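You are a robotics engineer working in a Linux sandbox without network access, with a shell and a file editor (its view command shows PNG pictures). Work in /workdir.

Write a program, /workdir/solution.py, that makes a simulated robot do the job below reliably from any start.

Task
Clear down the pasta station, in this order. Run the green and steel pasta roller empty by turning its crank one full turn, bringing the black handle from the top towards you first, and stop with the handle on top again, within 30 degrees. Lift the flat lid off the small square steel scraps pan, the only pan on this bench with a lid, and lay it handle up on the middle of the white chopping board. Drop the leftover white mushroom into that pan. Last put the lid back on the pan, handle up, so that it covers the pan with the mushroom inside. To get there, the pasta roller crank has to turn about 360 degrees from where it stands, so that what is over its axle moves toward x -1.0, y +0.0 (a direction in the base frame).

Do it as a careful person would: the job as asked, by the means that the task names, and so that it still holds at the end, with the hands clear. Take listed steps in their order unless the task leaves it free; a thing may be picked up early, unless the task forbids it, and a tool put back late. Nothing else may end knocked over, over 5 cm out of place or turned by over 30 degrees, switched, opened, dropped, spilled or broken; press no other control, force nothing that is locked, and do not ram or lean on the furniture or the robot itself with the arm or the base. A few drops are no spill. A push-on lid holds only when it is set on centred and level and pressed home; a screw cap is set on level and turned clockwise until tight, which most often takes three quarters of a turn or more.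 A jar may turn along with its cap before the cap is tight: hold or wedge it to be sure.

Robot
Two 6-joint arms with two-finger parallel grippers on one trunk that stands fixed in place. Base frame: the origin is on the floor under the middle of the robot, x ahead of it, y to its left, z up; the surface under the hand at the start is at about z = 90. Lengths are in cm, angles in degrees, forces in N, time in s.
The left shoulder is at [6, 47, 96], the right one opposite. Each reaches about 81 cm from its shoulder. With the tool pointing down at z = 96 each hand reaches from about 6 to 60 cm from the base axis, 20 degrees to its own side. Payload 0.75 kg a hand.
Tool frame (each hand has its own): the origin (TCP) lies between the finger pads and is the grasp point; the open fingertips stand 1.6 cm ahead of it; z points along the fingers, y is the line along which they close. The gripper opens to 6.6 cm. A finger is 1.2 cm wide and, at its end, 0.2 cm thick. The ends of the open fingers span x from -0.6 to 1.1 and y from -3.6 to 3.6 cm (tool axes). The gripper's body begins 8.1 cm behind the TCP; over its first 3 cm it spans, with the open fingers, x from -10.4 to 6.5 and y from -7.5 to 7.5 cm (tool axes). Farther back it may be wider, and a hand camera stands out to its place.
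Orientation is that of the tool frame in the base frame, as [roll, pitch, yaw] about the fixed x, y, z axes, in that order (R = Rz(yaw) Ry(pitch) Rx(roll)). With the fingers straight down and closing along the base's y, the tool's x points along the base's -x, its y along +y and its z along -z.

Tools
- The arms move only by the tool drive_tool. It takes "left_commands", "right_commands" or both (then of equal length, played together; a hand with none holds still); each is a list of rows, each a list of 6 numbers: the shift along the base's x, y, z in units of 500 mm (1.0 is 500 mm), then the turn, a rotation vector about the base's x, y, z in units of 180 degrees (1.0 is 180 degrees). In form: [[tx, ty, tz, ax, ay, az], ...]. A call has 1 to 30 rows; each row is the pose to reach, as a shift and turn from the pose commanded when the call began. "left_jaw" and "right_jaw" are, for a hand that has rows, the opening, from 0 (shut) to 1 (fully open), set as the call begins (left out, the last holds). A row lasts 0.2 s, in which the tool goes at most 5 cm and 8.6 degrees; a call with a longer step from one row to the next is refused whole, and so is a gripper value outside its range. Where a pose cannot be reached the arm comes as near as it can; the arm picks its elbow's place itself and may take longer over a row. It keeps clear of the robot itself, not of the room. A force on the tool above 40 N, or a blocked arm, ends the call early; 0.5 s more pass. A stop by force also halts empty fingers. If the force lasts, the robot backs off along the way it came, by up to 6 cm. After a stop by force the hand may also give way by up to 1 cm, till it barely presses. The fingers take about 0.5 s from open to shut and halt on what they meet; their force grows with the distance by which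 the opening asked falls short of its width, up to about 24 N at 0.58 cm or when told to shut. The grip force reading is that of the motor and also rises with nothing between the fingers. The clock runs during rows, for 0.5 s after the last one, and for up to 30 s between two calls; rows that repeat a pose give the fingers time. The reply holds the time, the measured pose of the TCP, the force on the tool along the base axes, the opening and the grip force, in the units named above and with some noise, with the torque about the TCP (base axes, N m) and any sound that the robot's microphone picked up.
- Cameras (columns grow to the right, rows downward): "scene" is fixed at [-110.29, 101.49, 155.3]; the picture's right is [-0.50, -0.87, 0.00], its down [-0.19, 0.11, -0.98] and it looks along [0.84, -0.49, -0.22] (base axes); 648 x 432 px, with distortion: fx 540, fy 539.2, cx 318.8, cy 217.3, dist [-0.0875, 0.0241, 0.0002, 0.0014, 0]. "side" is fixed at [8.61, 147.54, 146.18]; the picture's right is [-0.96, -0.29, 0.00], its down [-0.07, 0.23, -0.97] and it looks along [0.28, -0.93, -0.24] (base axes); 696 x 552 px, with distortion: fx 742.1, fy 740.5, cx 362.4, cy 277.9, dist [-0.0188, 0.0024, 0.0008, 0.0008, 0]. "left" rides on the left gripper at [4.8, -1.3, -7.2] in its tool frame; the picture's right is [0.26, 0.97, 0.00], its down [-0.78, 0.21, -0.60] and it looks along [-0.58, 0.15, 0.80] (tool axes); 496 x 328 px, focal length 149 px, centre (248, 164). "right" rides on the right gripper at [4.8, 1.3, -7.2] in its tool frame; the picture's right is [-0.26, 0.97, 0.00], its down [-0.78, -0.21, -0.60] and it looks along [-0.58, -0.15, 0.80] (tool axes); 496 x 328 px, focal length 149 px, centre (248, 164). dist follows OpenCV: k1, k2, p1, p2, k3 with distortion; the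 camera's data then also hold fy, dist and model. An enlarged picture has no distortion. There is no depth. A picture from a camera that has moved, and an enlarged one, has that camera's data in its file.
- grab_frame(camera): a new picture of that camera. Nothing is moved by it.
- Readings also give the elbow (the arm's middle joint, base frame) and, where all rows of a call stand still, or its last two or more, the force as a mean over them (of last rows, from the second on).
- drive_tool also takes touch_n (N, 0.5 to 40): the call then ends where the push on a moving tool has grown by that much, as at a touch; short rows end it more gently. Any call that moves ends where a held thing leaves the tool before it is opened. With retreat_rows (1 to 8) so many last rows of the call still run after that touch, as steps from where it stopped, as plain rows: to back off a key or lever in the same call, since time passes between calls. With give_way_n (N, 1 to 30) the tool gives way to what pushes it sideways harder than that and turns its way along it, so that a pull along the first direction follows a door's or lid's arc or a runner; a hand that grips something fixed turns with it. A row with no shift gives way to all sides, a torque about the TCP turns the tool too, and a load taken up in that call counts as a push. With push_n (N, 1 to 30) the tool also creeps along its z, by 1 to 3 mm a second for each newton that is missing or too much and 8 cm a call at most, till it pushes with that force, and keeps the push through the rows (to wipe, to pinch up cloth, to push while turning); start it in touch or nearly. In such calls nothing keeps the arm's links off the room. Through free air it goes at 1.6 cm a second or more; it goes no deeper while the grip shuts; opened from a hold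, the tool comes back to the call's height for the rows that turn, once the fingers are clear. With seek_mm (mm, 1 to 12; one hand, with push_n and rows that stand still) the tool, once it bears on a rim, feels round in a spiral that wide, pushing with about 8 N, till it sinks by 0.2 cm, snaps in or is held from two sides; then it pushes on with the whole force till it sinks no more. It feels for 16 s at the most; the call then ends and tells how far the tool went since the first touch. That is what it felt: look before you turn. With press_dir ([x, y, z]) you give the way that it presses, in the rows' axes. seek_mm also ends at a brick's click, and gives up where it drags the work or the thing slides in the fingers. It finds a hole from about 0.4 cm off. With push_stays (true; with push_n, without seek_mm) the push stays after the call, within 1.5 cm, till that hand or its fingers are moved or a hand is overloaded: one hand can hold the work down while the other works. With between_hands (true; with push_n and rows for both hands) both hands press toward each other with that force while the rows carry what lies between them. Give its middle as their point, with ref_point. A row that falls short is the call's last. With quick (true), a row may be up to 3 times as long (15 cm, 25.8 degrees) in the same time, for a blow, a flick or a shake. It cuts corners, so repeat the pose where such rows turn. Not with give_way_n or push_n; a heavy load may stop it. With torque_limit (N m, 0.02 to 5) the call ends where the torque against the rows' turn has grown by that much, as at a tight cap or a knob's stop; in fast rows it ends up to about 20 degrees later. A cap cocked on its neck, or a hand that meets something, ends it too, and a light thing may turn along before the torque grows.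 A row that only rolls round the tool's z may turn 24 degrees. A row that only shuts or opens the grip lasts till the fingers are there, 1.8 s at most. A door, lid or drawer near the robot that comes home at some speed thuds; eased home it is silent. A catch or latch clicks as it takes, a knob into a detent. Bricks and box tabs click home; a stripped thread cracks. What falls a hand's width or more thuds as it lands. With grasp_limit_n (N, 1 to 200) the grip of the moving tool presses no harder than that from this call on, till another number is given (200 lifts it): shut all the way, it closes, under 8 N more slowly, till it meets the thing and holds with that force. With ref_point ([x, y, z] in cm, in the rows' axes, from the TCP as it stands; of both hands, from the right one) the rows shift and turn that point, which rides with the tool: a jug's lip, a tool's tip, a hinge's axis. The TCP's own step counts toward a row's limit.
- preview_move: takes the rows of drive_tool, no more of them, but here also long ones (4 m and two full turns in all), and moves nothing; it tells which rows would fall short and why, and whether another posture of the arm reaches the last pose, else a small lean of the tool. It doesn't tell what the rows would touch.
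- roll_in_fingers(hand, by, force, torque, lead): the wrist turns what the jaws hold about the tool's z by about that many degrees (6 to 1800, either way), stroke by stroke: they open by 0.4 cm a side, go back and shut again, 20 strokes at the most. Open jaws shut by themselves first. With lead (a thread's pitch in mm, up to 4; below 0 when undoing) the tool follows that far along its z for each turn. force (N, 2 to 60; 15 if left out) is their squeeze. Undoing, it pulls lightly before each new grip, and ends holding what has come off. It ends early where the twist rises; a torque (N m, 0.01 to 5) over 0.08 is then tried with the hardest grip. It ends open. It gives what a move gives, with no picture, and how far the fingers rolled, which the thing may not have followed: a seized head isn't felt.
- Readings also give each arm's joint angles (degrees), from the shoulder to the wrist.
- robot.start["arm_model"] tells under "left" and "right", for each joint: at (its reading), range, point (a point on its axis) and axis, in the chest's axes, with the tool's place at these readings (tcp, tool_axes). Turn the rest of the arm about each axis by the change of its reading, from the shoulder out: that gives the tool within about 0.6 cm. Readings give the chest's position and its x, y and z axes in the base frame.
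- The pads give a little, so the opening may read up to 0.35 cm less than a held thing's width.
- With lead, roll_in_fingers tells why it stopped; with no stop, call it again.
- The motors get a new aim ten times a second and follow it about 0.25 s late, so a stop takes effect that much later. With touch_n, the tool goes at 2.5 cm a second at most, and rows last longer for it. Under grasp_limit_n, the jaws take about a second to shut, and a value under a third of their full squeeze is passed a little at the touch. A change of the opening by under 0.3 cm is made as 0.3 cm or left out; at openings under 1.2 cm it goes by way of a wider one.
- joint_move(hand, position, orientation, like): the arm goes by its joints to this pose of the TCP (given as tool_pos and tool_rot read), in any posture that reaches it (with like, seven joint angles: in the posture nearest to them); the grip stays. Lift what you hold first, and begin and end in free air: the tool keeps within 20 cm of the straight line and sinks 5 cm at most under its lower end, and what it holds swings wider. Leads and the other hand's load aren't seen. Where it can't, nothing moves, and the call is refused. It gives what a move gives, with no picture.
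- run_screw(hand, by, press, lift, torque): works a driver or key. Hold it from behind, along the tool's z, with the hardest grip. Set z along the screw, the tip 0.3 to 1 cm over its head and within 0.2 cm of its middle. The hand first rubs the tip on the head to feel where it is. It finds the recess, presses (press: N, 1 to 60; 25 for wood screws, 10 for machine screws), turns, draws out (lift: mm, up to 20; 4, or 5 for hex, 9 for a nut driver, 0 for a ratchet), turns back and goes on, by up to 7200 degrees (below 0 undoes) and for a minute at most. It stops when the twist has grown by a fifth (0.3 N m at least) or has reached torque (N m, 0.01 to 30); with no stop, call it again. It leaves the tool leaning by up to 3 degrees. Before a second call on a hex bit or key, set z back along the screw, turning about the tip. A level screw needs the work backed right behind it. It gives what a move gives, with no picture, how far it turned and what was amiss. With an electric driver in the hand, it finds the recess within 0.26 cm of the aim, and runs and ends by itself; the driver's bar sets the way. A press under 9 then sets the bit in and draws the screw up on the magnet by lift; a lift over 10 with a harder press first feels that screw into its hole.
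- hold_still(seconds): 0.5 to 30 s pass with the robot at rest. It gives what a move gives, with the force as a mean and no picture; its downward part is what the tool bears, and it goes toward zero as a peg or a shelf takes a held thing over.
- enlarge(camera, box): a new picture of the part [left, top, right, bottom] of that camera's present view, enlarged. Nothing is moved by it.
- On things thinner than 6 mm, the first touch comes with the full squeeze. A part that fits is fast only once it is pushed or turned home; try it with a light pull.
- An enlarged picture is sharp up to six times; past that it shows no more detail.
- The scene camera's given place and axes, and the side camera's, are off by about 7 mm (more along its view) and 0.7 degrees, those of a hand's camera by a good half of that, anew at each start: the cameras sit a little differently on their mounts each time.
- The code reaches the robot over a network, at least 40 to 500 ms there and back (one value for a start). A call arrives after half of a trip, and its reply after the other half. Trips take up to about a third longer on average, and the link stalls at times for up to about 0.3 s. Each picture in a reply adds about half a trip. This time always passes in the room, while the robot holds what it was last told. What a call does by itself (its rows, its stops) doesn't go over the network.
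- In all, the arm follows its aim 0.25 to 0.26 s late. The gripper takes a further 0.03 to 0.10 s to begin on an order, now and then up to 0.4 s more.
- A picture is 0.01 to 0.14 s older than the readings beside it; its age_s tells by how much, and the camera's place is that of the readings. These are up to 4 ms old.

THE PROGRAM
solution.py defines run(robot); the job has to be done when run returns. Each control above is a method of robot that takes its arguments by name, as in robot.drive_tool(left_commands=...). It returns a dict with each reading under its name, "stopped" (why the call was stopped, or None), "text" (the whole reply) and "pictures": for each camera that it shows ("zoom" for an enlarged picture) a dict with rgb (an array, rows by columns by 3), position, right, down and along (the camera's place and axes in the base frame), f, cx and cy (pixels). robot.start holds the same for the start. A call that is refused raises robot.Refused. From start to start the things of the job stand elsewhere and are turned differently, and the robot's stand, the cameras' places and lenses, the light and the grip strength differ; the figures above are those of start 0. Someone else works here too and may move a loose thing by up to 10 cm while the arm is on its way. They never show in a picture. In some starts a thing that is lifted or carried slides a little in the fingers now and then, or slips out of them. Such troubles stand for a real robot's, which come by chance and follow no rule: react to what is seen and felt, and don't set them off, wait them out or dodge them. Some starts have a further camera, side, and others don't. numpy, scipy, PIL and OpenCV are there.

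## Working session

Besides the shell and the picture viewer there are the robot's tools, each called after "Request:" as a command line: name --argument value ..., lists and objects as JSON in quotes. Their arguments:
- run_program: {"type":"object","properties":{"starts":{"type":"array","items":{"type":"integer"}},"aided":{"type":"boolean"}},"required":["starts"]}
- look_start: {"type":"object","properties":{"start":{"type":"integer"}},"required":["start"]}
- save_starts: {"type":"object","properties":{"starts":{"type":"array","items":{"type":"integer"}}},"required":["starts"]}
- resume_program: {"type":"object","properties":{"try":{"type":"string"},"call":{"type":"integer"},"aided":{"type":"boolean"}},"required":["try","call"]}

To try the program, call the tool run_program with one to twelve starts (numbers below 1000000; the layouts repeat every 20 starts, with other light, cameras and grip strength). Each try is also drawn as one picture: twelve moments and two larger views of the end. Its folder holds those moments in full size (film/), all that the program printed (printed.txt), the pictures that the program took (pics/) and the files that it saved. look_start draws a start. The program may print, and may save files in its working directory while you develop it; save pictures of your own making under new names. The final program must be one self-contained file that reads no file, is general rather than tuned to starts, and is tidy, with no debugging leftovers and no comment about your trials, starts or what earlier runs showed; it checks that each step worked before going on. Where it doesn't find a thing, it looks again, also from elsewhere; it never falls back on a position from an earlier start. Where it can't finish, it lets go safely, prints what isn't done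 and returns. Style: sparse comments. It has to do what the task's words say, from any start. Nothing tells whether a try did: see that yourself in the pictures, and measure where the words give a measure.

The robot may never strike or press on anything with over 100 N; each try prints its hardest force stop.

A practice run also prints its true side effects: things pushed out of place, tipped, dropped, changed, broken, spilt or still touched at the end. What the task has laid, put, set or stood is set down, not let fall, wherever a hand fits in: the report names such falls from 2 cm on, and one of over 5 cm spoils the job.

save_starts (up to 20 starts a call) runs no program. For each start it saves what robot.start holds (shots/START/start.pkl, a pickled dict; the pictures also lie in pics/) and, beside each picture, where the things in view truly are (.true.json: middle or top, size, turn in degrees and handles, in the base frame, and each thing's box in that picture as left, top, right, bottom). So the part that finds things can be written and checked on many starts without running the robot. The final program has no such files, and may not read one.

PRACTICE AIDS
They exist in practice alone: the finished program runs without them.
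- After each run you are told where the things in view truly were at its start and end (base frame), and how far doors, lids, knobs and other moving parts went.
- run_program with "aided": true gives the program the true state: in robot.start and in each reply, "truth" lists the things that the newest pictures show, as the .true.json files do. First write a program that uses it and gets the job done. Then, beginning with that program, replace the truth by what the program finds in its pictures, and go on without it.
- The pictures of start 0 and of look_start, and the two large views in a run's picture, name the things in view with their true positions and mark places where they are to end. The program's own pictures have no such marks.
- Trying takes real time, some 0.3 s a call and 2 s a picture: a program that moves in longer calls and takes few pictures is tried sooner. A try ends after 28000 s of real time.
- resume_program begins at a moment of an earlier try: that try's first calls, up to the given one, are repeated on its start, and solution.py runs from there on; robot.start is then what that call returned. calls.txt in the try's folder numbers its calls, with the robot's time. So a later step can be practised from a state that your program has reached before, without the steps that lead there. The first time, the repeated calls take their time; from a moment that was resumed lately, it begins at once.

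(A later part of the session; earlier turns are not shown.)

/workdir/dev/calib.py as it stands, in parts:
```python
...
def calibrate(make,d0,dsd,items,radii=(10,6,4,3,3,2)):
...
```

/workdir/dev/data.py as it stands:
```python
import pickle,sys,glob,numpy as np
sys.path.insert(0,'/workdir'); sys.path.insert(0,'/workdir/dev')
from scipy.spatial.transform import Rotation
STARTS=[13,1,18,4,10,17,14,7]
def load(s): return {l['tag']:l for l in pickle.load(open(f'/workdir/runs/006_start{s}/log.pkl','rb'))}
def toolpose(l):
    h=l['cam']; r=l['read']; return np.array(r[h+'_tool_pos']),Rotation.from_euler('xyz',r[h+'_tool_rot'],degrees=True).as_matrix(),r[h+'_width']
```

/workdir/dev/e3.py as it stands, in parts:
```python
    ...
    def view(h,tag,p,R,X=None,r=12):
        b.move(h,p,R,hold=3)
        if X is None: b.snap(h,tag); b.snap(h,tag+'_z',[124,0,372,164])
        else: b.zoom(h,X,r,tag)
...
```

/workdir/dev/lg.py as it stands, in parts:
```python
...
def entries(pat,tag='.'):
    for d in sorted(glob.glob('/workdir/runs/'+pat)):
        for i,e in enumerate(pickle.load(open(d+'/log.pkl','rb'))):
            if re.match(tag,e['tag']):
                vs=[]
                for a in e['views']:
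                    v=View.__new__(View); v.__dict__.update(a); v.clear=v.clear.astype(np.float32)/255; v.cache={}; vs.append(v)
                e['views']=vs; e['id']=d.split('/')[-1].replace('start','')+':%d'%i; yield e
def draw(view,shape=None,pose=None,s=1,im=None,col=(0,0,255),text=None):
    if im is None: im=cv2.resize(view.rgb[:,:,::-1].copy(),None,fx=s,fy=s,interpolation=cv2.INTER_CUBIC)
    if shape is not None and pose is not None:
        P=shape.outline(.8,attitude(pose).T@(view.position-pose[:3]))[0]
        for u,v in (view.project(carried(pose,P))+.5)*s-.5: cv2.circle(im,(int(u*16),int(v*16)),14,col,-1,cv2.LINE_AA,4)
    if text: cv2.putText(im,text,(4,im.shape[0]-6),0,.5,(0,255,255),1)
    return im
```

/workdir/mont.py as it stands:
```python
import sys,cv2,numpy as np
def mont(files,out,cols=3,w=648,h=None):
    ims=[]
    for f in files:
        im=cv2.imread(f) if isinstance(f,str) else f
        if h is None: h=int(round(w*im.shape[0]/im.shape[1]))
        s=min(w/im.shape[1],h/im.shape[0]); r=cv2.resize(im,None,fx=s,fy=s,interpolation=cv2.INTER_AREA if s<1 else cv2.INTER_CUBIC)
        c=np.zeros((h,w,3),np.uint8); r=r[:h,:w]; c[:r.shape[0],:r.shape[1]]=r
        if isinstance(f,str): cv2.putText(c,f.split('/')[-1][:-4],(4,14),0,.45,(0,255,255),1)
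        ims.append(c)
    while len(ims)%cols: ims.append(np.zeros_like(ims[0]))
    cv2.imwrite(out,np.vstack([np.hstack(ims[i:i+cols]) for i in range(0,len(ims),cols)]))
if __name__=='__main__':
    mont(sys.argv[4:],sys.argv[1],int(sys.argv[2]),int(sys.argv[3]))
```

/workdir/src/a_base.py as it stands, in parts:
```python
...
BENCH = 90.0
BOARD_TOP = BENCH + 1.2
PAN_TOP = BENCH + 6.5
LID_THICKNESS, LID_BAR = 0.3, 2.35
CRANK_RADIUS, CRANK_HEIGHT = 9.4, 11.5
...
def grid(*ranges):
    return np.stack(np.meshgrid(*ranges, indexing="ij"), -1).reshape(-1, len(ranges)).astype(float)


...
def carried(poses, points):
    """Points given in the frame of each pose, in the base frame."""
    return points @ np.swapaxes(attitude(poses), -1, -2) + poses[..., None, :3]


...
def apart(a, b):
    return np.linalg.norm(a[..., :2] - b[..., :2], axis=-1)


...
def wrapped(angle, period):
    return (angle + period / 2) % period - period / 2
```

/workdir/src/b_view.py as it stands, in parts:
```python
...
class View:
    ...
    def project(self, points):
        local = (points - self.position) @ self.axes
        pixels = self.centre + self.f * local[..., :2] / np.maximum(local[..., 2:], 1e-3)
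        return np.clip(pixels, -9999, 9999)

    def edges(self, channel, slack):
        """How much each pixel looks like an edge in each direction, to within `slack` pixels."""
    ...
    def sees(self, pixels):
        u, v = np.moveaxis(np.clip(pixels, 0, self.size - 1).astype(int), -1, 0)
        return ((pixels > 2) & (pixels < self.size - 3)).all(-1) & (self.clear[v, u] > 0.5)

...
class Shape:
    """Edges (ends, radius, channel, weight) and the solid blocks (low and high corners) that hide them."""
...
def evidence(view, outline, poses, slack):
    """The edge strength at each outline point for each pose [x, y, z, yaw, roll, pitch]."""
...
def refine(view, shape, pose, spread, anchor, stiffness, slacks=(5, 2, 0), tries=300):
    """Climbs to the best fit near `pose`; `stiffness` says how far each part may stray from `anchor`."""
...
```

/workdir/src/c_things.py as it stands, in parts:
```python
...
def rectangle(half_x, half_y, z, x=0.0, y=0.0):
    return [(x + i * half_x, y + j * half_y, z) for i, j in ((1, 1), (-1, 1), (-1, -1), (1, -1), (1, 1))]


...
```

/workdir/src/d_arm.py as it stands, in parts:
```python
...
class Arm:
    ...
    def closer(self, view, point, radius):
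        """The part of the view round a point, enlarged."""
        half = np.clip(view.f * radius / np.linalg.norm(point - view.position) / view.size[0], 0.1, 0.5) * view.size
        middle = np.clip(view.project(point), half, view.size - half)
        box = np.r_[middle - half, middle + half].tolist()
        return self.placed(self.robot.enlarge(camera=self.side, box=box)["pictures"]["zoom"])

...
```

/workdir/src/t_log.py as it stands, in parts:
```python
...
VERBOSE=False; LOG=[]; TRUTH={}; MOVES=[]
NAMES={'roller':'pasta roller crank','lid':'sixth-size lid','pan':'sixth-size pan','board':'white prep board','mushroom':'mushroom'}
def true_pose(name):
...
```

View /workdir/my/a.png

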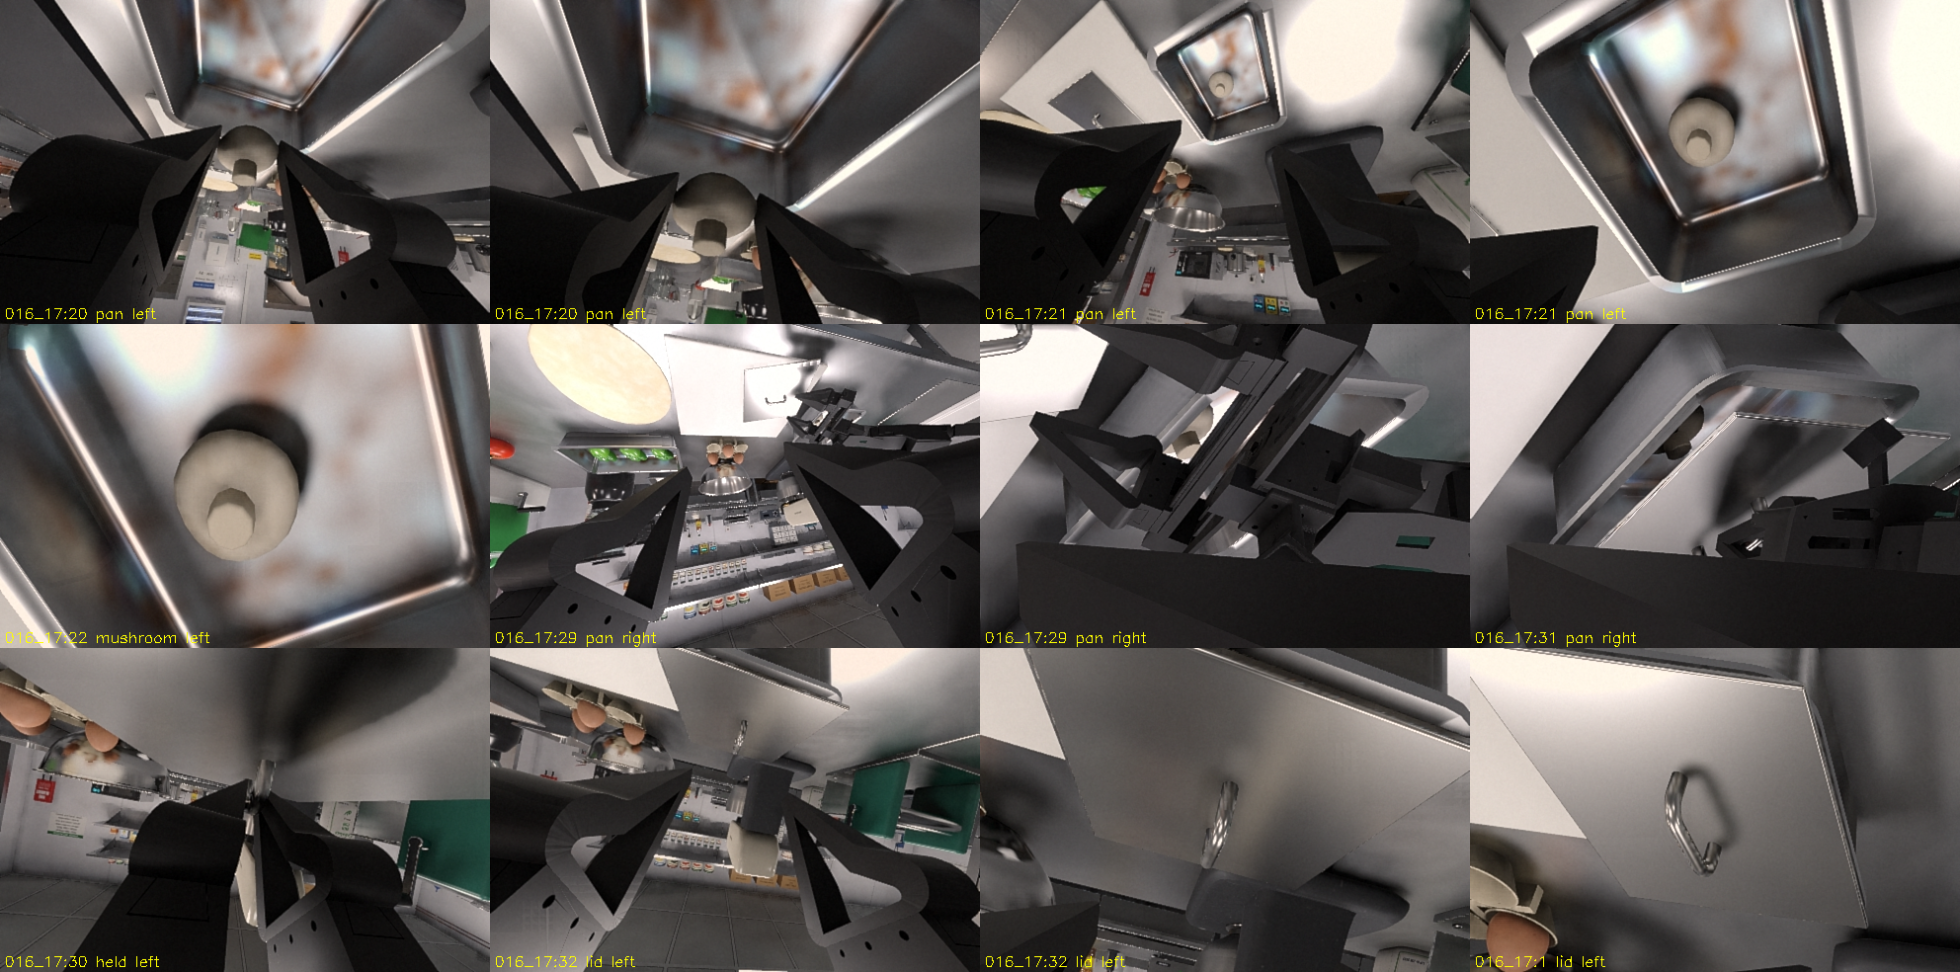

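```bash
cd /workdir/dev && python3 - <<'E'
from lg import *
ims=[]
for e in entries('01[456]_*','mushroom'):
    v=e['views'][0]; p=e['true']['mushroom']; c=v.project(p[:3]+[0,0,1.3]); d=np.linalg.norm(p[:3]-v.position)
    z=e['views'][1]; cz=z.project(p[:3]+[0,0,1.3]); r=z.f*5/d
    im=cv2.getRectSubPix(z.rgb[:,:,::-1].copy(),(int(2*r),int(2*r)),tuple(map(float,cz))); im=cv2.resize(im,(190,190),interpolation=cv2.INTER_AREA)
    cv2.putText(im,e['id'][1:]+' %d'%d,(2,184),0,.45,(0,0,255),1); cv2.circle(im,(95,95),2,(0,0,255),-1); ims.append(im)
print(len(ims)); mont(ims,'/workdir/my/a.png',10,190)
E
```

```text
40
```

View /workdir/my/a.png

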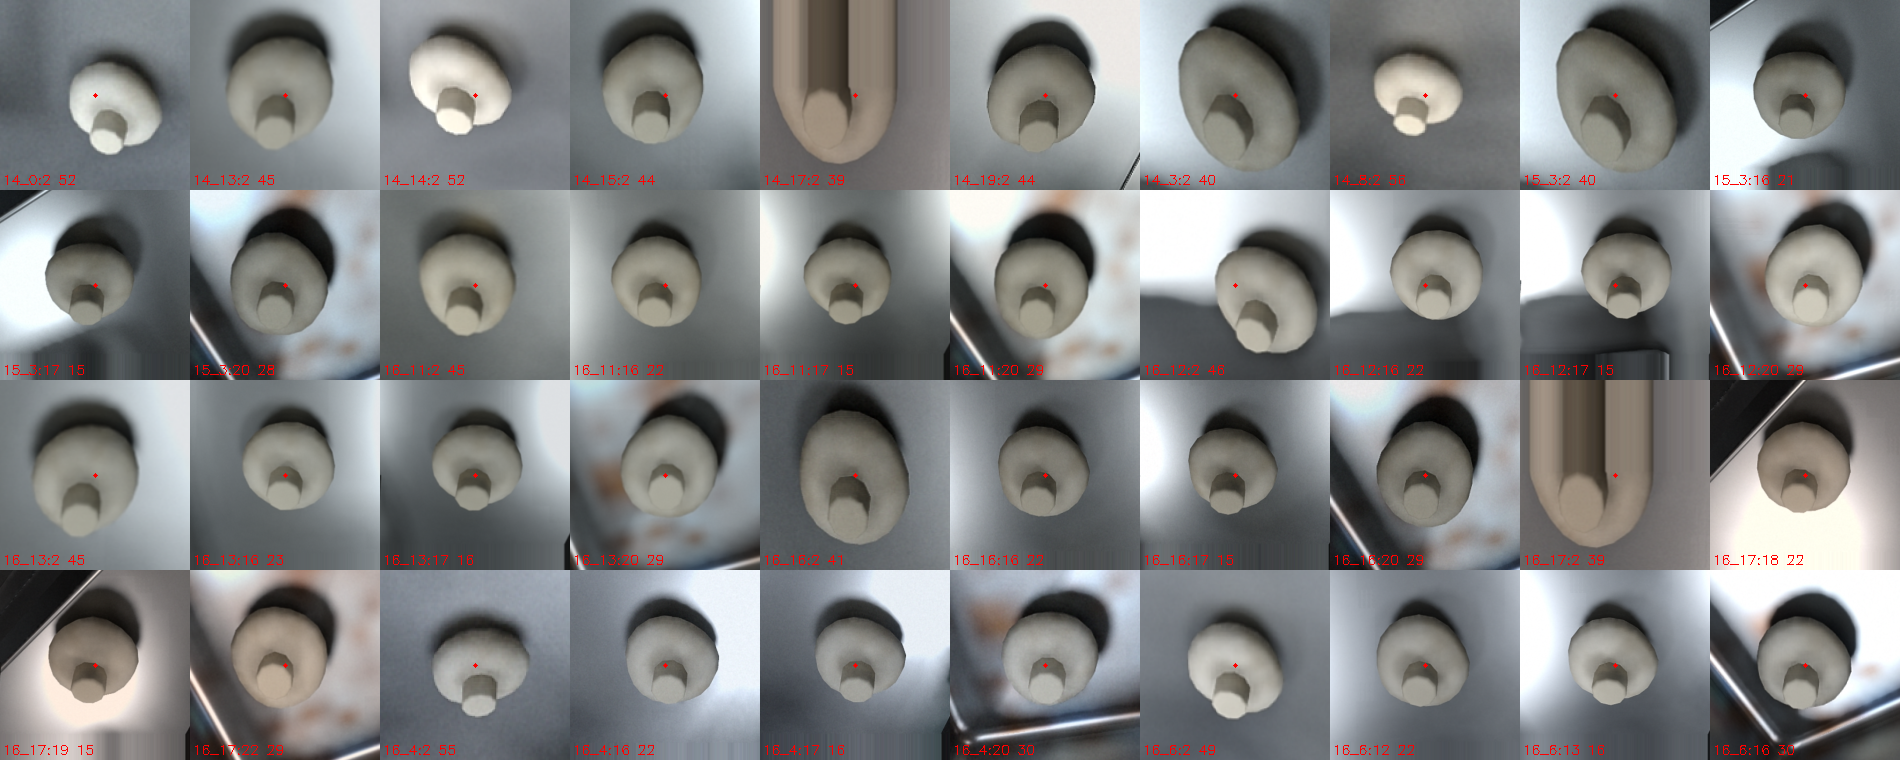

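```bash
cd /workdir/dev && python3 - <<'E'
from lg import *
ims=[]
E=list(entries('01[456]_*','mushroom'))
for i in [0,3,7,11,16,24,29,31,32,35,36,38]:
    e=E[i]; v=e['views'][0]; rgb=cv2.GaussianBlur(v.rgb.astype(np.float32),(0,0),.8)
    w=np.log((rgb[...,0]+rgb[...,1]+20)/(2*rgb[...,2]+20)); w-=np.median(w[v.clear>.5])
    im=np.repeat(np.clip(100+700*w,0,255).astype(np.uint8)[:170,:,None],3,2).copy()
    c=v.project(e['true']['mushroom'][:3]+[0,0,1.3]); cv2.circle(im,tuple(c.astype(int)),26,(0,0,255),1); ims.append(im)
mont(ims,'/workdir/my/a.png',3,620)
E
```

```text
(no output)
```

View /workdir/my/a.png

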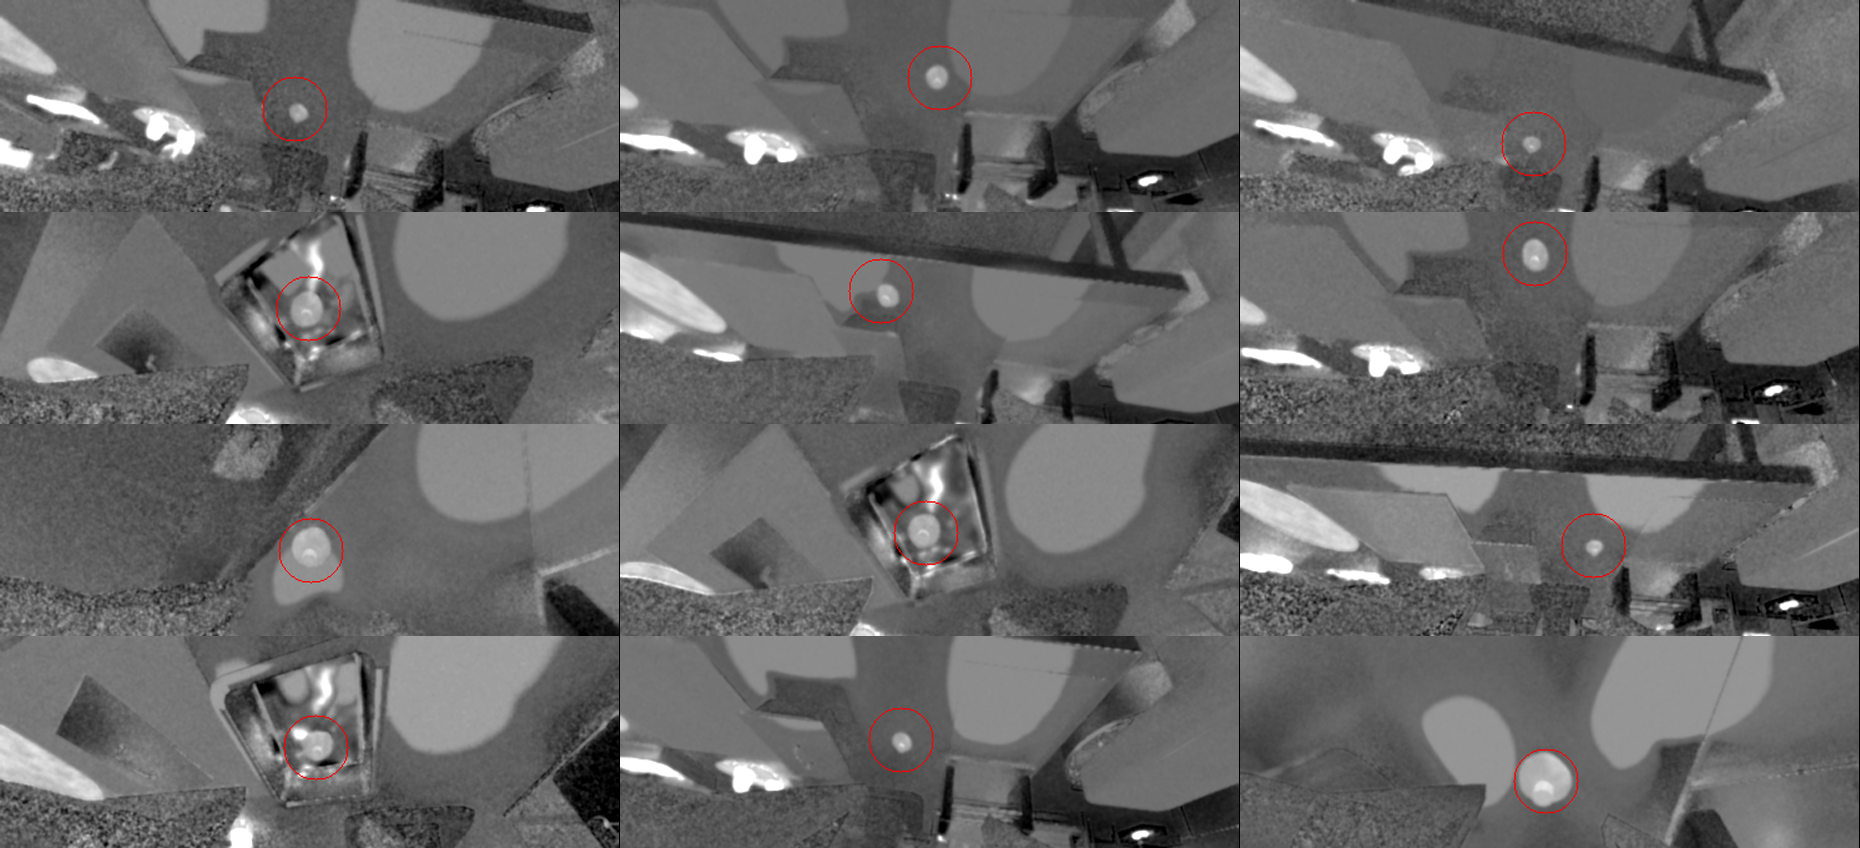

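```bash
cd /workdir/dev && cat calib.py | head -40; python3 - <<'E'
from lg import *
E=[e for e in entries('01[56]_*','pan') if e['width']>6 and np.linalg.norm(e['tool'][:3]-e['true']['pan'][:3])<18 and e['tool'][2]>108]
print(len(E))
ims=[]
for e in E[:6]:
    v=e['views'][1]; p=e['true']['pan']
    im=draw(v,Shape(edges(rectangle(8,7.3,0))),p,s=1.3); ims.append(im)
mont(ims,'/workdir/my/a.png',3,645)
E
```

```text
from data import *; from models import *; from mont import mont
from scipy.optimize import least_squares
def pts(shape,eye,counts=None):
    out=[];cs=[]
    for i,(a,b,r,ch,w) in enumerate(shape.edges):
        a,b=np.array(a,float),np.array(b,float); L=np.linalg.norm(b-a)
        n=counts[i] if counts else max(1,round(L*w/.8)); cs.append(n)
        P=a+(b-a)*(np.arange(n)[:,None]+.5)/n; T=np.tile((b-a)/L,(n,1))
        for s in ((1,-1) if r else (0,)): out.append((P+s*r*unit(np.cross(T,P-eye)),T,np.full(n,ch)))
    return [np.concatenate(c) for c in zip(*out)]+[cs]
def calibrate(make,d0,dsd,items,radii=(10,6,4,3,3,2)):
    d=np.array(d0,float); poses=[np.array(it[1],float) for it in items]
    for rad in radii:
        sh=make(d); obs=[]
        for (v,_,anchor,sd),p in zip(items,poses):
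            A=attitude(p); eye=A.T@(v.position-p[:3]); P,T,C,cs=pts(sh,eye)
            keep=np.ones(len(P),bool); st=np.where(C==greenness,-np.inf,0)
            for lo,hi in sh.blocks:
                cr=(np.array([lo,hi])[:,None]-P)/(eye-P+1e-9); keep&=np.maximum(cr.min(0).max(1),st)>cr.max(0).min(1)
            uv=v.project(P@A.T+p[:3]); t=unit(v.project((P+.01*T)@A.T+p[:3])-uv); n=np.c_[-t[:,1],t[:,0]]
            keep&=v.sees(uv); k=np.rint(np.arctan2(t[:,1],t[:,0])*BINS/np.pi)%BINS
            o=np.arange(-rad,rad+.1,.25); S=np.zeros((len(P),len(o)),np.float32)
            q=uv[:,None]+n[:,None]*o[:,None]
            for ch in set(C): m=C==ch; S[m]=cv2.remap(v.edges(ch,0),q[m,:,0].astype(np.float32),(q[m,:,1]+k[m,None]*v.size[1]).astype(np.float32),1)
            S*=1-.3*(o/rad)**2; j=S.argmax(1); keep&=S.max(1)>.4
            obs.append((eye,cs,keep,n,q[np.arange(len(P)),j]))
        def res_view(sh,i,p):
            v,_,anchor,sd=items[i]; eye,cs,keep,n,tg=obs[i]; P=pts(sh,eye,cs)[0]
            return ((v.project(P@attitude(p).T+p[:3])-tg)*n).sum(1)[keep]
        for _ in range(3):
            nd=len(d); N=nd+6*len(items); H=np.zeros((N,N)); g=np.zeros(N); sh=make(d); shs=[make(d+1e-3*e) for e in np.eye(nd)]; allr=[]
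            for i,p in enumerate(poses):
                r=res_view(sh,i,p); allr.append(r)
                J=np.array([(res_view(s,i,p)-r)/1e-3 for s in shs]+[(res_view(sh,i,p+1e-3*e)-r)/1e-3 for e in np.eye(6)]).T
                w=.2/(1+(r/(rad/3))**2)**2; idx=np.r_[:nd,nd+6*i:nd+6*i+6]
                H[np.ix_(idx,idx)]+=J.T@(w[:,None]*J); g[idx]+=J.T@(w*r)
                sd=np.array(items[i][3],float); k=idx[nd:]; H[k,k]+=1/sd**2; g[k]+=(p-items[i][2])/sd**2
            k=np.arange(nd); H[k,k]+=1/np.array(dsd)**2; g[k]+=(d-d0)/np.array(dsd)**2
            st=-np.linalg.solve(H,g); d+=st[:nd]
            for i in range(len(poses)): poses[i]=poses[i]+st[nd+6*i:nd+6*i+6]
8
```

View /workdir/my/a.png

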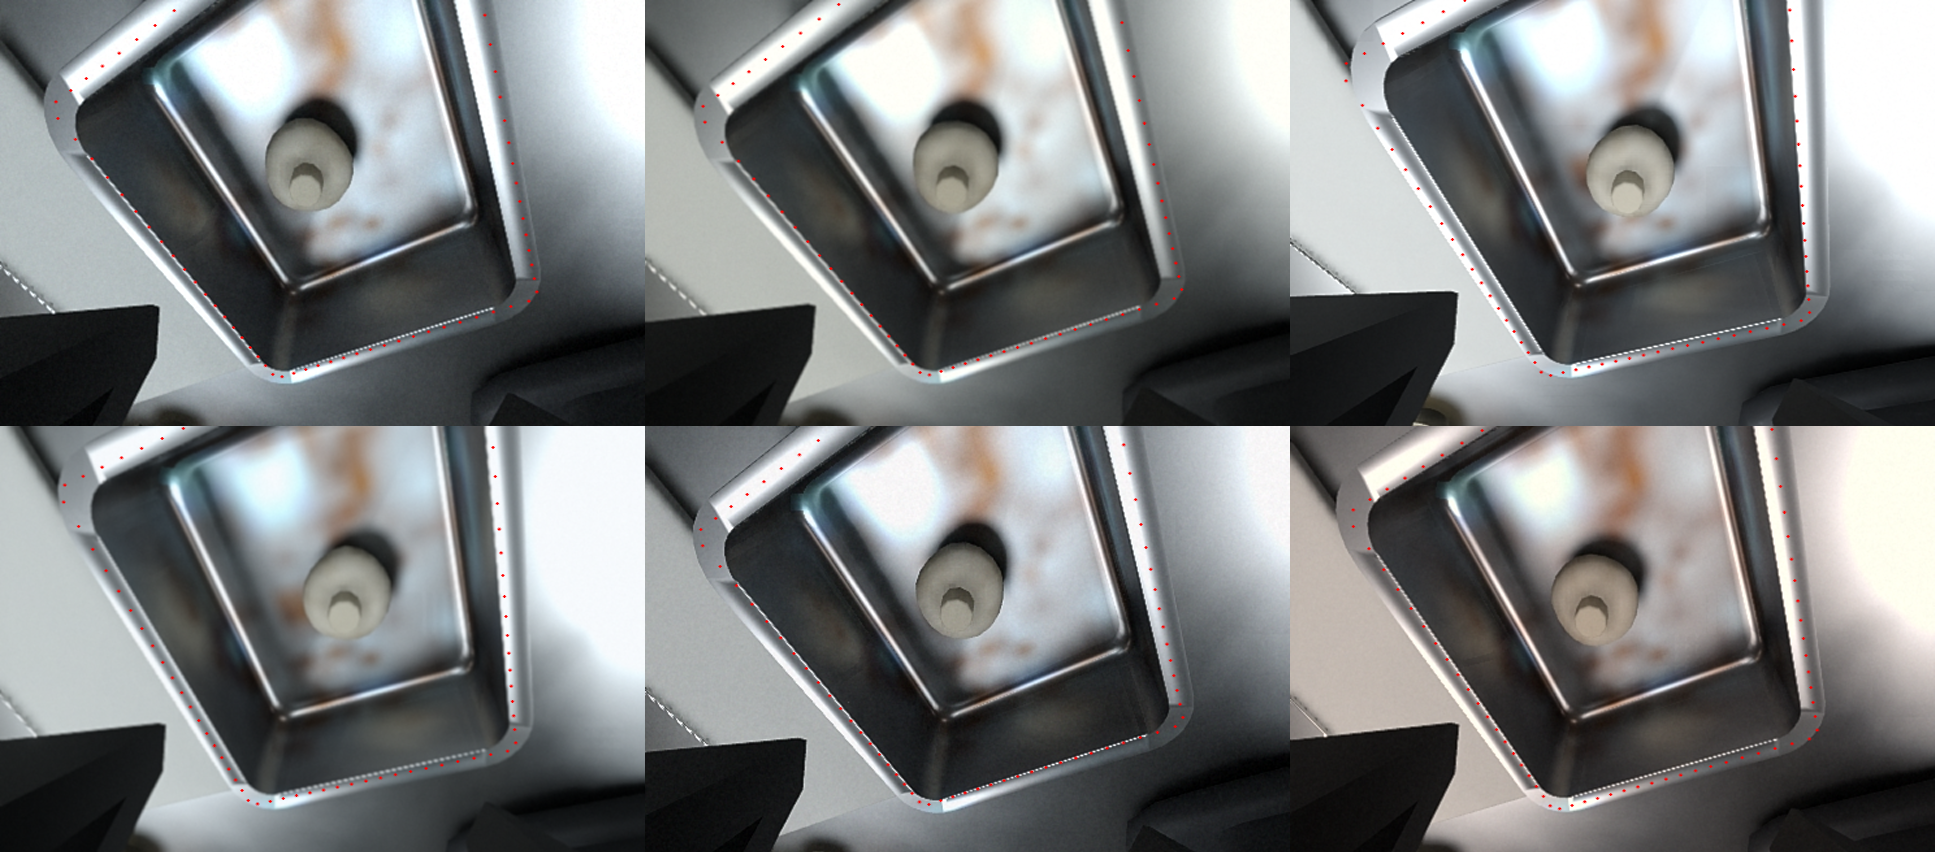

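```bash
cd /workdir/dev && sed -n '/^def pts/,/^def handview/p' calib.py | grep -v '^def handview' > cal2.py && sed -i '1i from lg import *' cal2.py && tail -4 cal2.py && python3 - <<'E'
from cal2 import *
def rounded(hx,hy,z,c):
    q=[(hx,hy-c),(hx-.3*c,hy-.3*c),(hx-c,hy)]
    P=q+[(-x,y) for x,y in q[::-1]]; P=P+[(-x,-y) for x,y in P]; P=[(x,y,z) for x,y in P]; return P+P[:1]
def pan(d):
    ix,iy,ox,oy,fx,fy,oz,c=d
    walls=[([-8.6,-7.9,-6.5],[-7.9,7.9,-.05]),([7.9,-7.9,-6.5],[8.6,7.9,-.05]),([-8.6,-7.9,-6.5],[8.6,-7.2,-.05]),([-8.6,7.2,-6.5],[8.6,7.9,-.05])]
    return Shape(edges(rounded(ix,iy,0,c-1))+edges(rounded(ox,oy,0,c))+edges(rectangle(fx,fy,oz)),walls)
d0=np.array([7.7,7.0,8.7,8.0,6.6,5.9,-6.0,2.2])
E=[e for e in entries('01[56]_*','pan') if np.linalg.norm(e['tool'][:3]-e['true']['pan'][:3])<18 and (e['width']>6 and e['tool'][2]>108 or 3<e['width']<5)]
items=[]
for e in E:
    v=e['views'][1]; p0=e['true']['pan']; sd=np.array([.5,.5,.3,.5,.4,.4])
    p,q,s=refine(v,pan(d0),p0,sd,p0,sd,(8,4,2,0)); v.cache={k:m for k,m in v.cache.items() if k[1]==0}
    print(e['id'],(p-p0).round(1),round(q,2),round(s,2)); items.append((v,p,p0,sd))
d,poses=calibrate(pan,d0,[.4,.4,.4,.4,.8,.8,.2,.5],items,radii=(12,8,6,4,3,3))
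mont([draw(items[i][0],pan(d),poses[i]) for i in range(8)],'/workdir/my/a.png',4,490)
E
```

```text
            st=-np.linalg.solve(H,g); d+=st[:nd]
            for i in range(len(poses)): poses[i]=poses[i]+st[nd+6*i:nd+6*i+6]
        print(rad,np.round(d,2),'rms',round(float(np.median(np.abs(np.concatenate(allr)))),2))
    return d,poses
015_3:18 [ 0.  -0.5 -0.3 -0.1 -0.   0.1] 0.59 0.51
015_3:19 [ 0.1 -0.4 -0.1  0.1 -0.2  0.2] 0.6 0.81
016_11:18 [ 0.3 -0.4 -0.2  0.1 -0.   0.1] 0.54 0.53
016_11:19 [ 0.3 -0.5 -0.2  0.2 -0.3  0.2] 0.58 0.83
016_12:18 [ 0.2  0.3 -0.3  0.2  0.  -0. ] 0.46 0.5
016_12:19 [ 0.1  0.3 -0.3  0.1  0.2  0.2] 0.63 0.77
016_13:18 [ 0.1  0.1 -0.1  0.1  0.   0.2] 0.46 0.56
016_13:19 [ 0.1  0.1 -0.2  0.  -0.1  0.2] 0.63 0.79
016_16:18 [-0.  -0.3 -0.1  0.1 -0.1  0.1] 0.61 0.52
016_16:19 [ 0.2 -0.1  0.  -0.  -0.1  0.2] 0.62 0.81
016_17:20 [-0.2 -0.2 -0.2 -0.1 -0.1  0.1] 0.6 0.52
016_17:21 [-0.2 -0.2 -0.1 -0.  -0.   0.2] 0.61 0.79
016_4:18 [ 0.   0.1 -0.  -0.1  0.2 -0. ] 0.58 0.57
016_4:19 [ 0.   0.2 -0.  -0.  -0.3  0.1] 0.69 0.82
016_6:14 [ 0.2 -0.3 -0.1 -0.1  0.1 -0. ] 0.59 0.63
016_6:15 [ 0.2 -0.2  0.   0.1 -0.3  0.4] 0.65 0.81
12 [ 7.61  6.91  8.63  7.94  6.52  5.71 -5.87  1.92] rms 0.81
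8 [ 7.59  6.91  8.63  7.95  6.51  5.68 -5.92  1.93] rms 0.66
6 [ 7.59  6.91  8.62  7.96  6.51  5.66 -5.97  1.95] rms 0.53
4 [ 7.58  6.9   8.62  7.98  6.51  5.66 -5.99  1.98] rms 0.42
3 [ 7.58  6.9   8.63  8.    6.52  5.66 -6.01  2.  ] rms 0.32
3 [ 7.58  6.9   8.63  8.01  6.53  5.66 -6.02  2.02] rms 0.31
```

View /workdir/my/a.png

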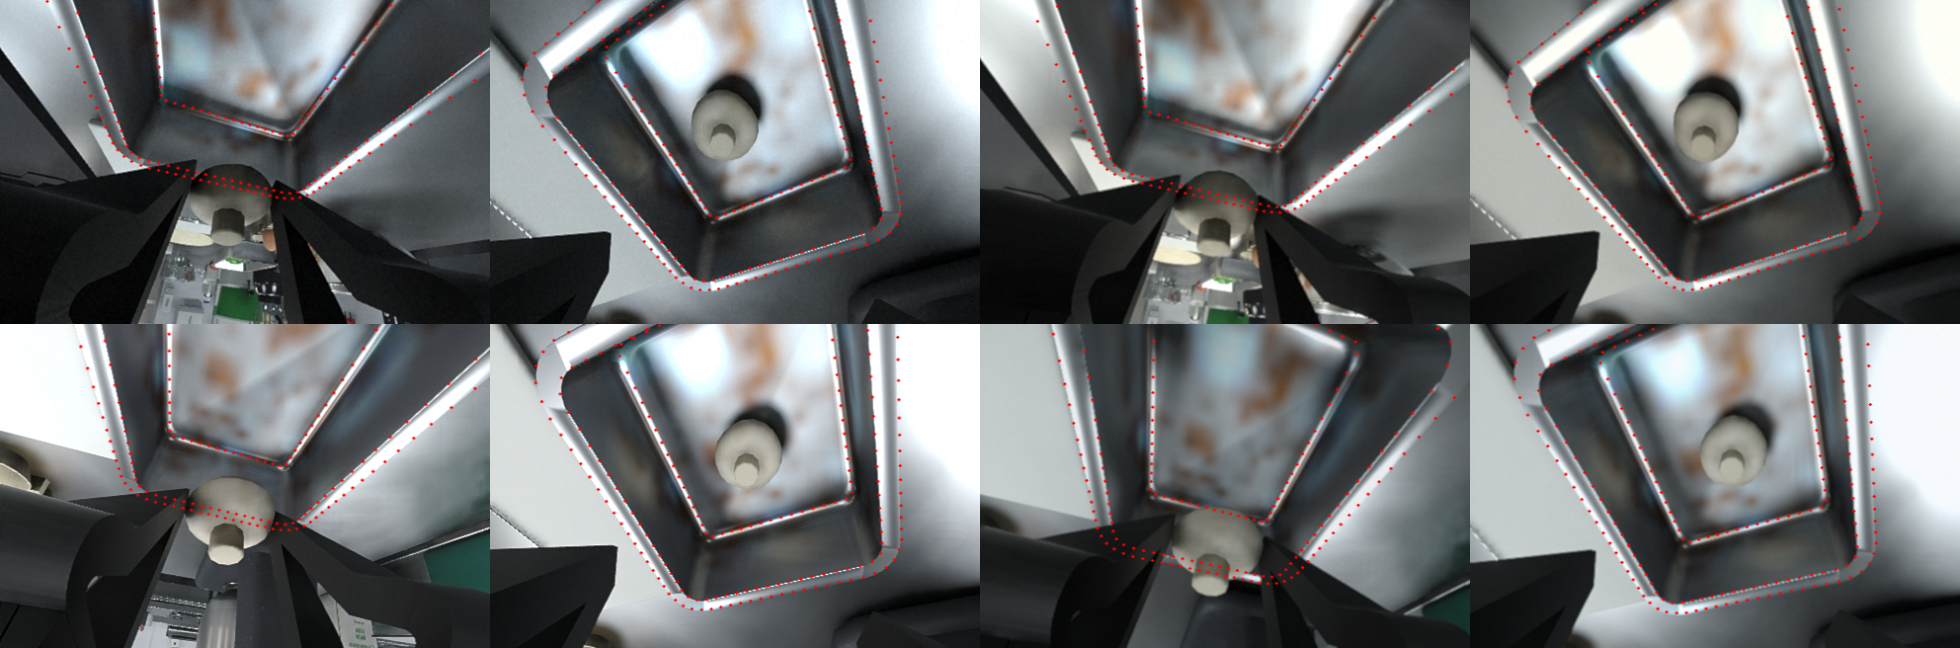

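```bash
cd /workdir && cat > src/c_things.py <<'E'
def edges(corners, radius=0.0, channel=brightness, weight=1):
    return [(a, b, radius, channel, weight) for a, b in zip(corners, corners[1:])]


def rectangle(half_x, half_y, z, x=0.0, y=0.0):
    return [(x + i * half_x, y + j * half_y, z) for i, j in ((1, 1), (-1, 1), (-1, -1), (1, -1), (1, 1))]


def rounded(half_x, half_y, radius):
    quarter = [(half_x, half_y - radius), (half_x - 0.3 * radius, half_y - 0.3 * radius), (half_x - radius, half_y)]
    half = quarter + [(-x, y) for x, y in quarter[::-1]]
    return [(x, y, 0) for x, y in half + [(-x, -y) for x, y in half] + half[:1]]


def finger_edges(side):
    return (edges([(-1.42, side * 4.8, 1.5), (-0.78, side * 3.49, -1.6)], weight=3)
            + edges([(1.55, side * 3.58, 2.5), (0.17, side * 3.21, -1.6)], weight=3)
            + edges([(-0.78, side * 3.49, -1.6), (-0.78, side * 3.21, -1.6), (0.17, side * 3.21, -1.6)], weight=8))


def cheek_edges(y):
    top, foot = rectangle(4.27, 0.53, 4.93, -1.47, y), rectangle(4.27, 0.53, -9.7, -1.47, y)
    return edges(top, 0.59, greenness) + [(a, b, 0.59, greenness, 1) for a, b in zip(top[1:], foot[1:])]


def crank_edges():
    end = [(1.02 * np.sin(a), -8.5, CRANK_RADIUS + 1.02 * np.cos(a)) for a in np.linspace(0, 2 * np.pi, 9)]
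    arm = [((x, y, 1), (x, y, 8.3), 0, brightness, 1) for x in (-0.62, 0.62) for y in (-1.85, -1.39)]
    return arm + edges(end, weight=3) + edges([(0, -1.9, CRANK_RADIUS), (0, -8.5, CRANK_RADIUS)], 1.02, weight=3)


# Frames: the crank's pivot, the middle of the lid's and the board's top, the middle of the pan's rim.
FINGERS = Shape(finger_edges(1) + finger_edges(-1))
CRANK = Shape(crank_edges(), [((-0.59, -1.82, 0), (0.59, -1.42, 10)), ((-0.7, -8.45, 8.7), (0.7, -1.9, 10.1))])
ROLLER = Shape(cheek_edges(1.3) + cheek_edges(20.7) + CRANK.edges,
               [((-6.14, y - 0.93, -10.3), (3.2, y + 0.93, 5.33)) for y in (1.3, 20.7)] + CRANK.blocks)
BOW = [(-2.48, 0, 0), (-2.48, 0, 1.65), (-1.78, 0, LID_BAR), (1.78, 0, LID_BAR), (2.48, 0, 1.65), (2.48, 0, 0)]
LID = Shape(edges(rectangle(8.7, 8.0, 0)) + edges(BOW, 0.37, weight=2))
PAN_WALLS = [((-8.6, -7.9, -6.5), (-7.7, 7.9, -0.1)), ((7.7, -7.9, -6.5), (8.6, 7.9, -0.1)),
             ((-8.6, -7.9, -6.5), (8.6, -7.0, -0.1)), ((-8.6, 7.0, -6.5), (8.6, 7.9, -0.1))]
PAN = Shape(edges(rounded(7.58, 6.9, 1)) + edges(rounded(8.63, 7.95, 2)) + edges(rectangle(6.53, 5.66, -6)), PAN_WALLS)
BOARD = Shape(edges(rectangle(13, 18, 0), weight=0.7) + edges(rectangle(13, 18, -1.2), weight=0.4),
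              [((-12.9, -17.9, -1.15), (12.9, 17.9, -0.05))])
# Each shape, the heights at which it may rest and the turns that it may have.
THINGS = {
    "roller": (ROLLER, [BENCH + CRANK_HEIGHT], np.arange(-40, 41, 8)),
    "lid": (LID, np.array([PAN_TOP, BOARD_TOP, BENCH]) + LID_THICKNESS, np.arange(-90, 90, 9)),
    "pan": (PAN, [PAN_TOP], np.arange(-90, 90, 9)),
    "board": (BOARD, [BOARD_TOP], np.arange(-90, 90, 6)),
}
SURE = 0.42


def best_few(view, shape, poses, slack, count):
    outline = shape.outline(2.0)
    merit = np.concatenate([evidence(view, outline, part, slack).mean(1)
                            for part in np.array_split(poses, len(poses) // 8000 + 1)])
    for _ in range(count):
        best = poses[merit.argmax()]
        merit[(np.abs(poses - best) < [2.5, 2.5, 2, 15, 9, 9]).all(1)] = -1
        yield best


def slack_for(view, point, cm):
    return int(np.clip(cm * view.f / np.linalg.norm(point[:3] - view.position), 3, 12))


def fitted(view, shape, pose, anchor, cm):
    """The best fit near a pose that is right to about `cm`, with its quality and the share that shows."""
    slack = slack_for(view, pose, cm)
    spread = np.array([cm, cm, 0.2, 4 * cm, 0.3, 0.3])
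    return refine(view, shape, pose, spread, anchor, [3, 3, 0.25, 15, 0.4, 0.4], (slack, slack // 2, 0))


def locate(arm, view, shape, poses):
    """Tries the poses in the whole picture and confirms the best of them in an enlargement."""
    poses = poses[view.sees(view.project(poses[:, :3]), fingers=True)]
    if len(poses):
        slack = slack_for(view, poses.mean(0), 0.8)
        fits = [(*fitted(view, shape, pose, pose, 0.7), pose) for pose in best_few(view, shape, poses, slack, 6)]
        for pose, quality, seen, anchor in sorted(fits, key=lambda fit: (0.15 - fit[1]) * fit[2] ** 0.5)[:2]:
            zoom = arm.closer(view, carried(pose, shape.outline(2.0)[0]))
            pose, quality, seen = fitted(zoom, shape, pose, anchor, 0.3)
            if quality > SURE and seen > 0.3:
                return pose
E
cat > dev/ev1.py <<'E'
from lg import *
name=sys.argv[1]; shape,heights,yaws=THINGS[name]; ims=[]; rows=[]
for e in entries(sys.argv[2],name):
    if name=='pan' and np.linalg.norm(e['tool'][:3]-e['true']['pan'][:3])>22: continue
    v,z=e['views']; t=e['true'][name]; t0=time.time()
    d=np.linalg.norm(v.position-t[:3])
    if name not in e['at']: poses=grid(np.arange(20,86,1.3),np.arange(-60,80,1.3),heights[:1],yaws,0,0)
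    else: poses=grid(t[0]+.4+np.arange(-10,10.1,1.2),t[1]+np.arange(-10,10.1,1.2),heights,yaws,0,0)
    poses=poses[((v.project(poses[:,:3])>0)&(v.project(poses[:,:3])<v.size)).all(1)]
    slack=slack_for(v,poses.mean(0),.8)
    fits=sorted([(*fitted(v,shape,p,p,.7),p) for p in best_few(v,shape,poses,slack,6)],key=lambda f:(.15-f[1])*f[2]**.5)
    p,q,s,a=fits[0]; p2,q2,s2=fitted(z,shape,p,a,.3)
    err=p2-t; err[3]=wrapped(err[3],180)
    other=max([f[1] for f in fits if apart(f[0],t)>2 or abs(wrapped(f[0][3]-t[3],180))>15] or [0])
    bad=np.abs(err[:3]).max()>(.8 if d<32 else 1.3) or abs(err[3])>3 or q2<.45
    rows.append(np.r_[d,np.abs(err[:4]),q,q2,other,time.time()-t0,s2])
    if bad:
        print(e['id'],e['side'][0],'d%d'%d,err[:4].round(1),'q %.2f %.2f seen %.2f other %.2f'%(q,q2,s2,other))
        ims.append(draw(z,shape,p2,text=e['id']))
rows=np.array(rows); print(len(rows),'d ex ey ez eyaw q q2 other time seen'); print(np.percentile(rows,[5,50,95],axis=0))
if ims: mont(ims[:12],'/workdir/my/a.png',4,490)
E
cd dev; python3 ev1.py roller '01[456]*' & python3 ev1.py board '01[456]*' > /tmp/b.txt; wait; cat /tmp/b.txt; python3 ev1.py pan '01[56]*'
```

```text
014_17:0 l d52 [ 4.2 -0.1  0.1  9.3] q 0.53 0.34 seen 0.84 other 0.53
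014_3:5 l d21 [ 0.1 -0.8  0.1  0.5] q 0.60 0.67 seen 0.50 other 0.37
014_8:0 l d56 [4.1 1.1 0.5 6.8] q 0.48 0.34 seen 0.82 other 0.48
016_11:0 l d50 [ 3.4 -0.3  0.1  8.7] q 0.53 0.37 seen 0.82 other 0.53
016_12:0 l d56 [ 5.4  2.3  0.1 22.5] q 0.49 0.39 seen 0.67 other 0.49
016_12:5 l d22 [ 0.9 -0.2 -0.3 -0.9] q 0.59 0.62 seen 0.54 other 0.37
016_17:0 l d52 [ 4.6 -0.2  0.2  9.5] q 0.53 0.36 seen 0.84 other 0.53
016_4:0 l d62 [ 16.4 -11.4  -0.   41.7] q 0.42 0.47 seen 0.28 other 0.42
48 d ex ey ez eyaw q q2 other time seen
[[21.93  0.01  0.09  0.01  0.04  0.49  0.36  0.07  0.82  0.45]
 [29.17  0.28  0.39  0.11  0.42  0.58  0.67  0.37  0.94  0.52]
 [55.75  4.43  0.99  0.3   9.43  0.65  0.75  0.53  1.12  0.84]]
24 d ex ey ez eyaw q q2 other time seen
[[45.63  0.08  0.03  0.22  0.02  0.79  0.83  0.42  0.5   0.6 ]
 [46.73  0.41  0.2   0.41  0.13  0.83  0.85  0.53  1.01  0.78]
 [54.44  0.59  0.66  0.53  0.37  0.88  0.9   0.71  1.2   0.98]]
016_17:20 l d12 [-0.2 -1.1 -0.   0.1] q 0.58 0.57 seen 0.56 other 0.30
016_4:18 l d11 [ 1.8  0.2 -0.6 89.7] q 0.62 0.59 seen 0.68 other 0.62
16 d ex ey ez eyaw q q2 other time seen
[[11.5   0.    0.05  0.02  0.06  0.52  0.57  0.3   0.61  0.51]
 [18.21  0.08  0.28  0.14  0.22  0.59  0.66  0.43  0.68  0.73]
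 [23.8   0.7   0.77  0.36 23.16  0.67  0.74  0.54  0.77  0.82]]
```

```bash
cd /workdir/dev; python3 ev1.py lid '01[456]*'
```

```text
014_0:1 l d51 [ 22.7 -69.    0.   90. ] q 0.55 0.00 seen 0.00 other 0.55
014_13:1 l d47 [ 21.4 -71.2   0.  -81. ] q 0.52 0.00 seen 0.00 other 0.52
014_19:1 l d47 [ 21.4 -72.7  -0.   81. ] q 0.56 0.00 seen 0.00 other 0.56
014_8:1 l d52 [ 20.3 -70.1   0.  -81. ] q 0.56 0.00 seen 0.00 other 0.56
015_3:10 l d20 [ 0.2 -0.9 -0.3 -0.2] q 0.66 0.66 seen 0.88 other 0.50
015_3:11 r d22 [ 0.   0.8 -0.4  0. ] q 0.68 0.67 seen 0.86 other 0.35
016_11:10 l d21 [ 0.9 -0.7 -0.1  1. ] q 0.64 0.64 seen 0.96 other 0.32
016_11:25 l d21 [ 0.6 -0.8 -0.2 -0.3] q 0.61 0.63 seen 0.96 other 0.34
016_11:26 l d13 [ 0.6 -0.8 -0.1 -0.3] q 0.64 0.67 seen 0.86 other 0.39
016_12:11 r d21 [-0.1  1.5 -0.7 -1.6] q 0.60 0.62 seen 0.88 other 0.37
016_13:1 l d47 [ 21.4 -71.2   0.  -81. ] q 0.54 0.00 seen 0.00 other 0.54
016_17:10 l d22 [  0.7   5.3   5.2 -89.1] q 0.48 0.48 seen 0.77 other 0.48
016_17:12 r d10 [  0.2   2.4  -1.2 -88.9] q 0.43 0.44 seen 0.63 other 0.43
016_4:11 r d21 [-0.1  1.1 -0.2  0. ] q 0.67 0.68 seen 1.00 other 0.46
016_4:12 r d13 [ 8.2 10.3  5.1 35.4] q 0.51 0.49 seen 0.71 other 0.51
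016_4:22 r d13 [ 8.  -9.8  5.6 73.4] q 0.51 0.51 seen 0.54 other 0.51
016_4:24 r d21 [-0.2  1.1 -0.2 -0.2] q 0.58 0.55 seen 0.99 other 0.34
111 d ex ey ez eyaw q q2 other time seen
[[13.89  0.04  0.04  0.01  0.04  0.46  0.46  0.29  0.54  0.53]
 [22.25  0.36  0.37  0.19  0.28  0.58  0.63  0.38  0.6   0.84]
 [50.93  8.1  10.06  0.59 81.    0.71  0.75  0.54  0.75  0.97]]
```

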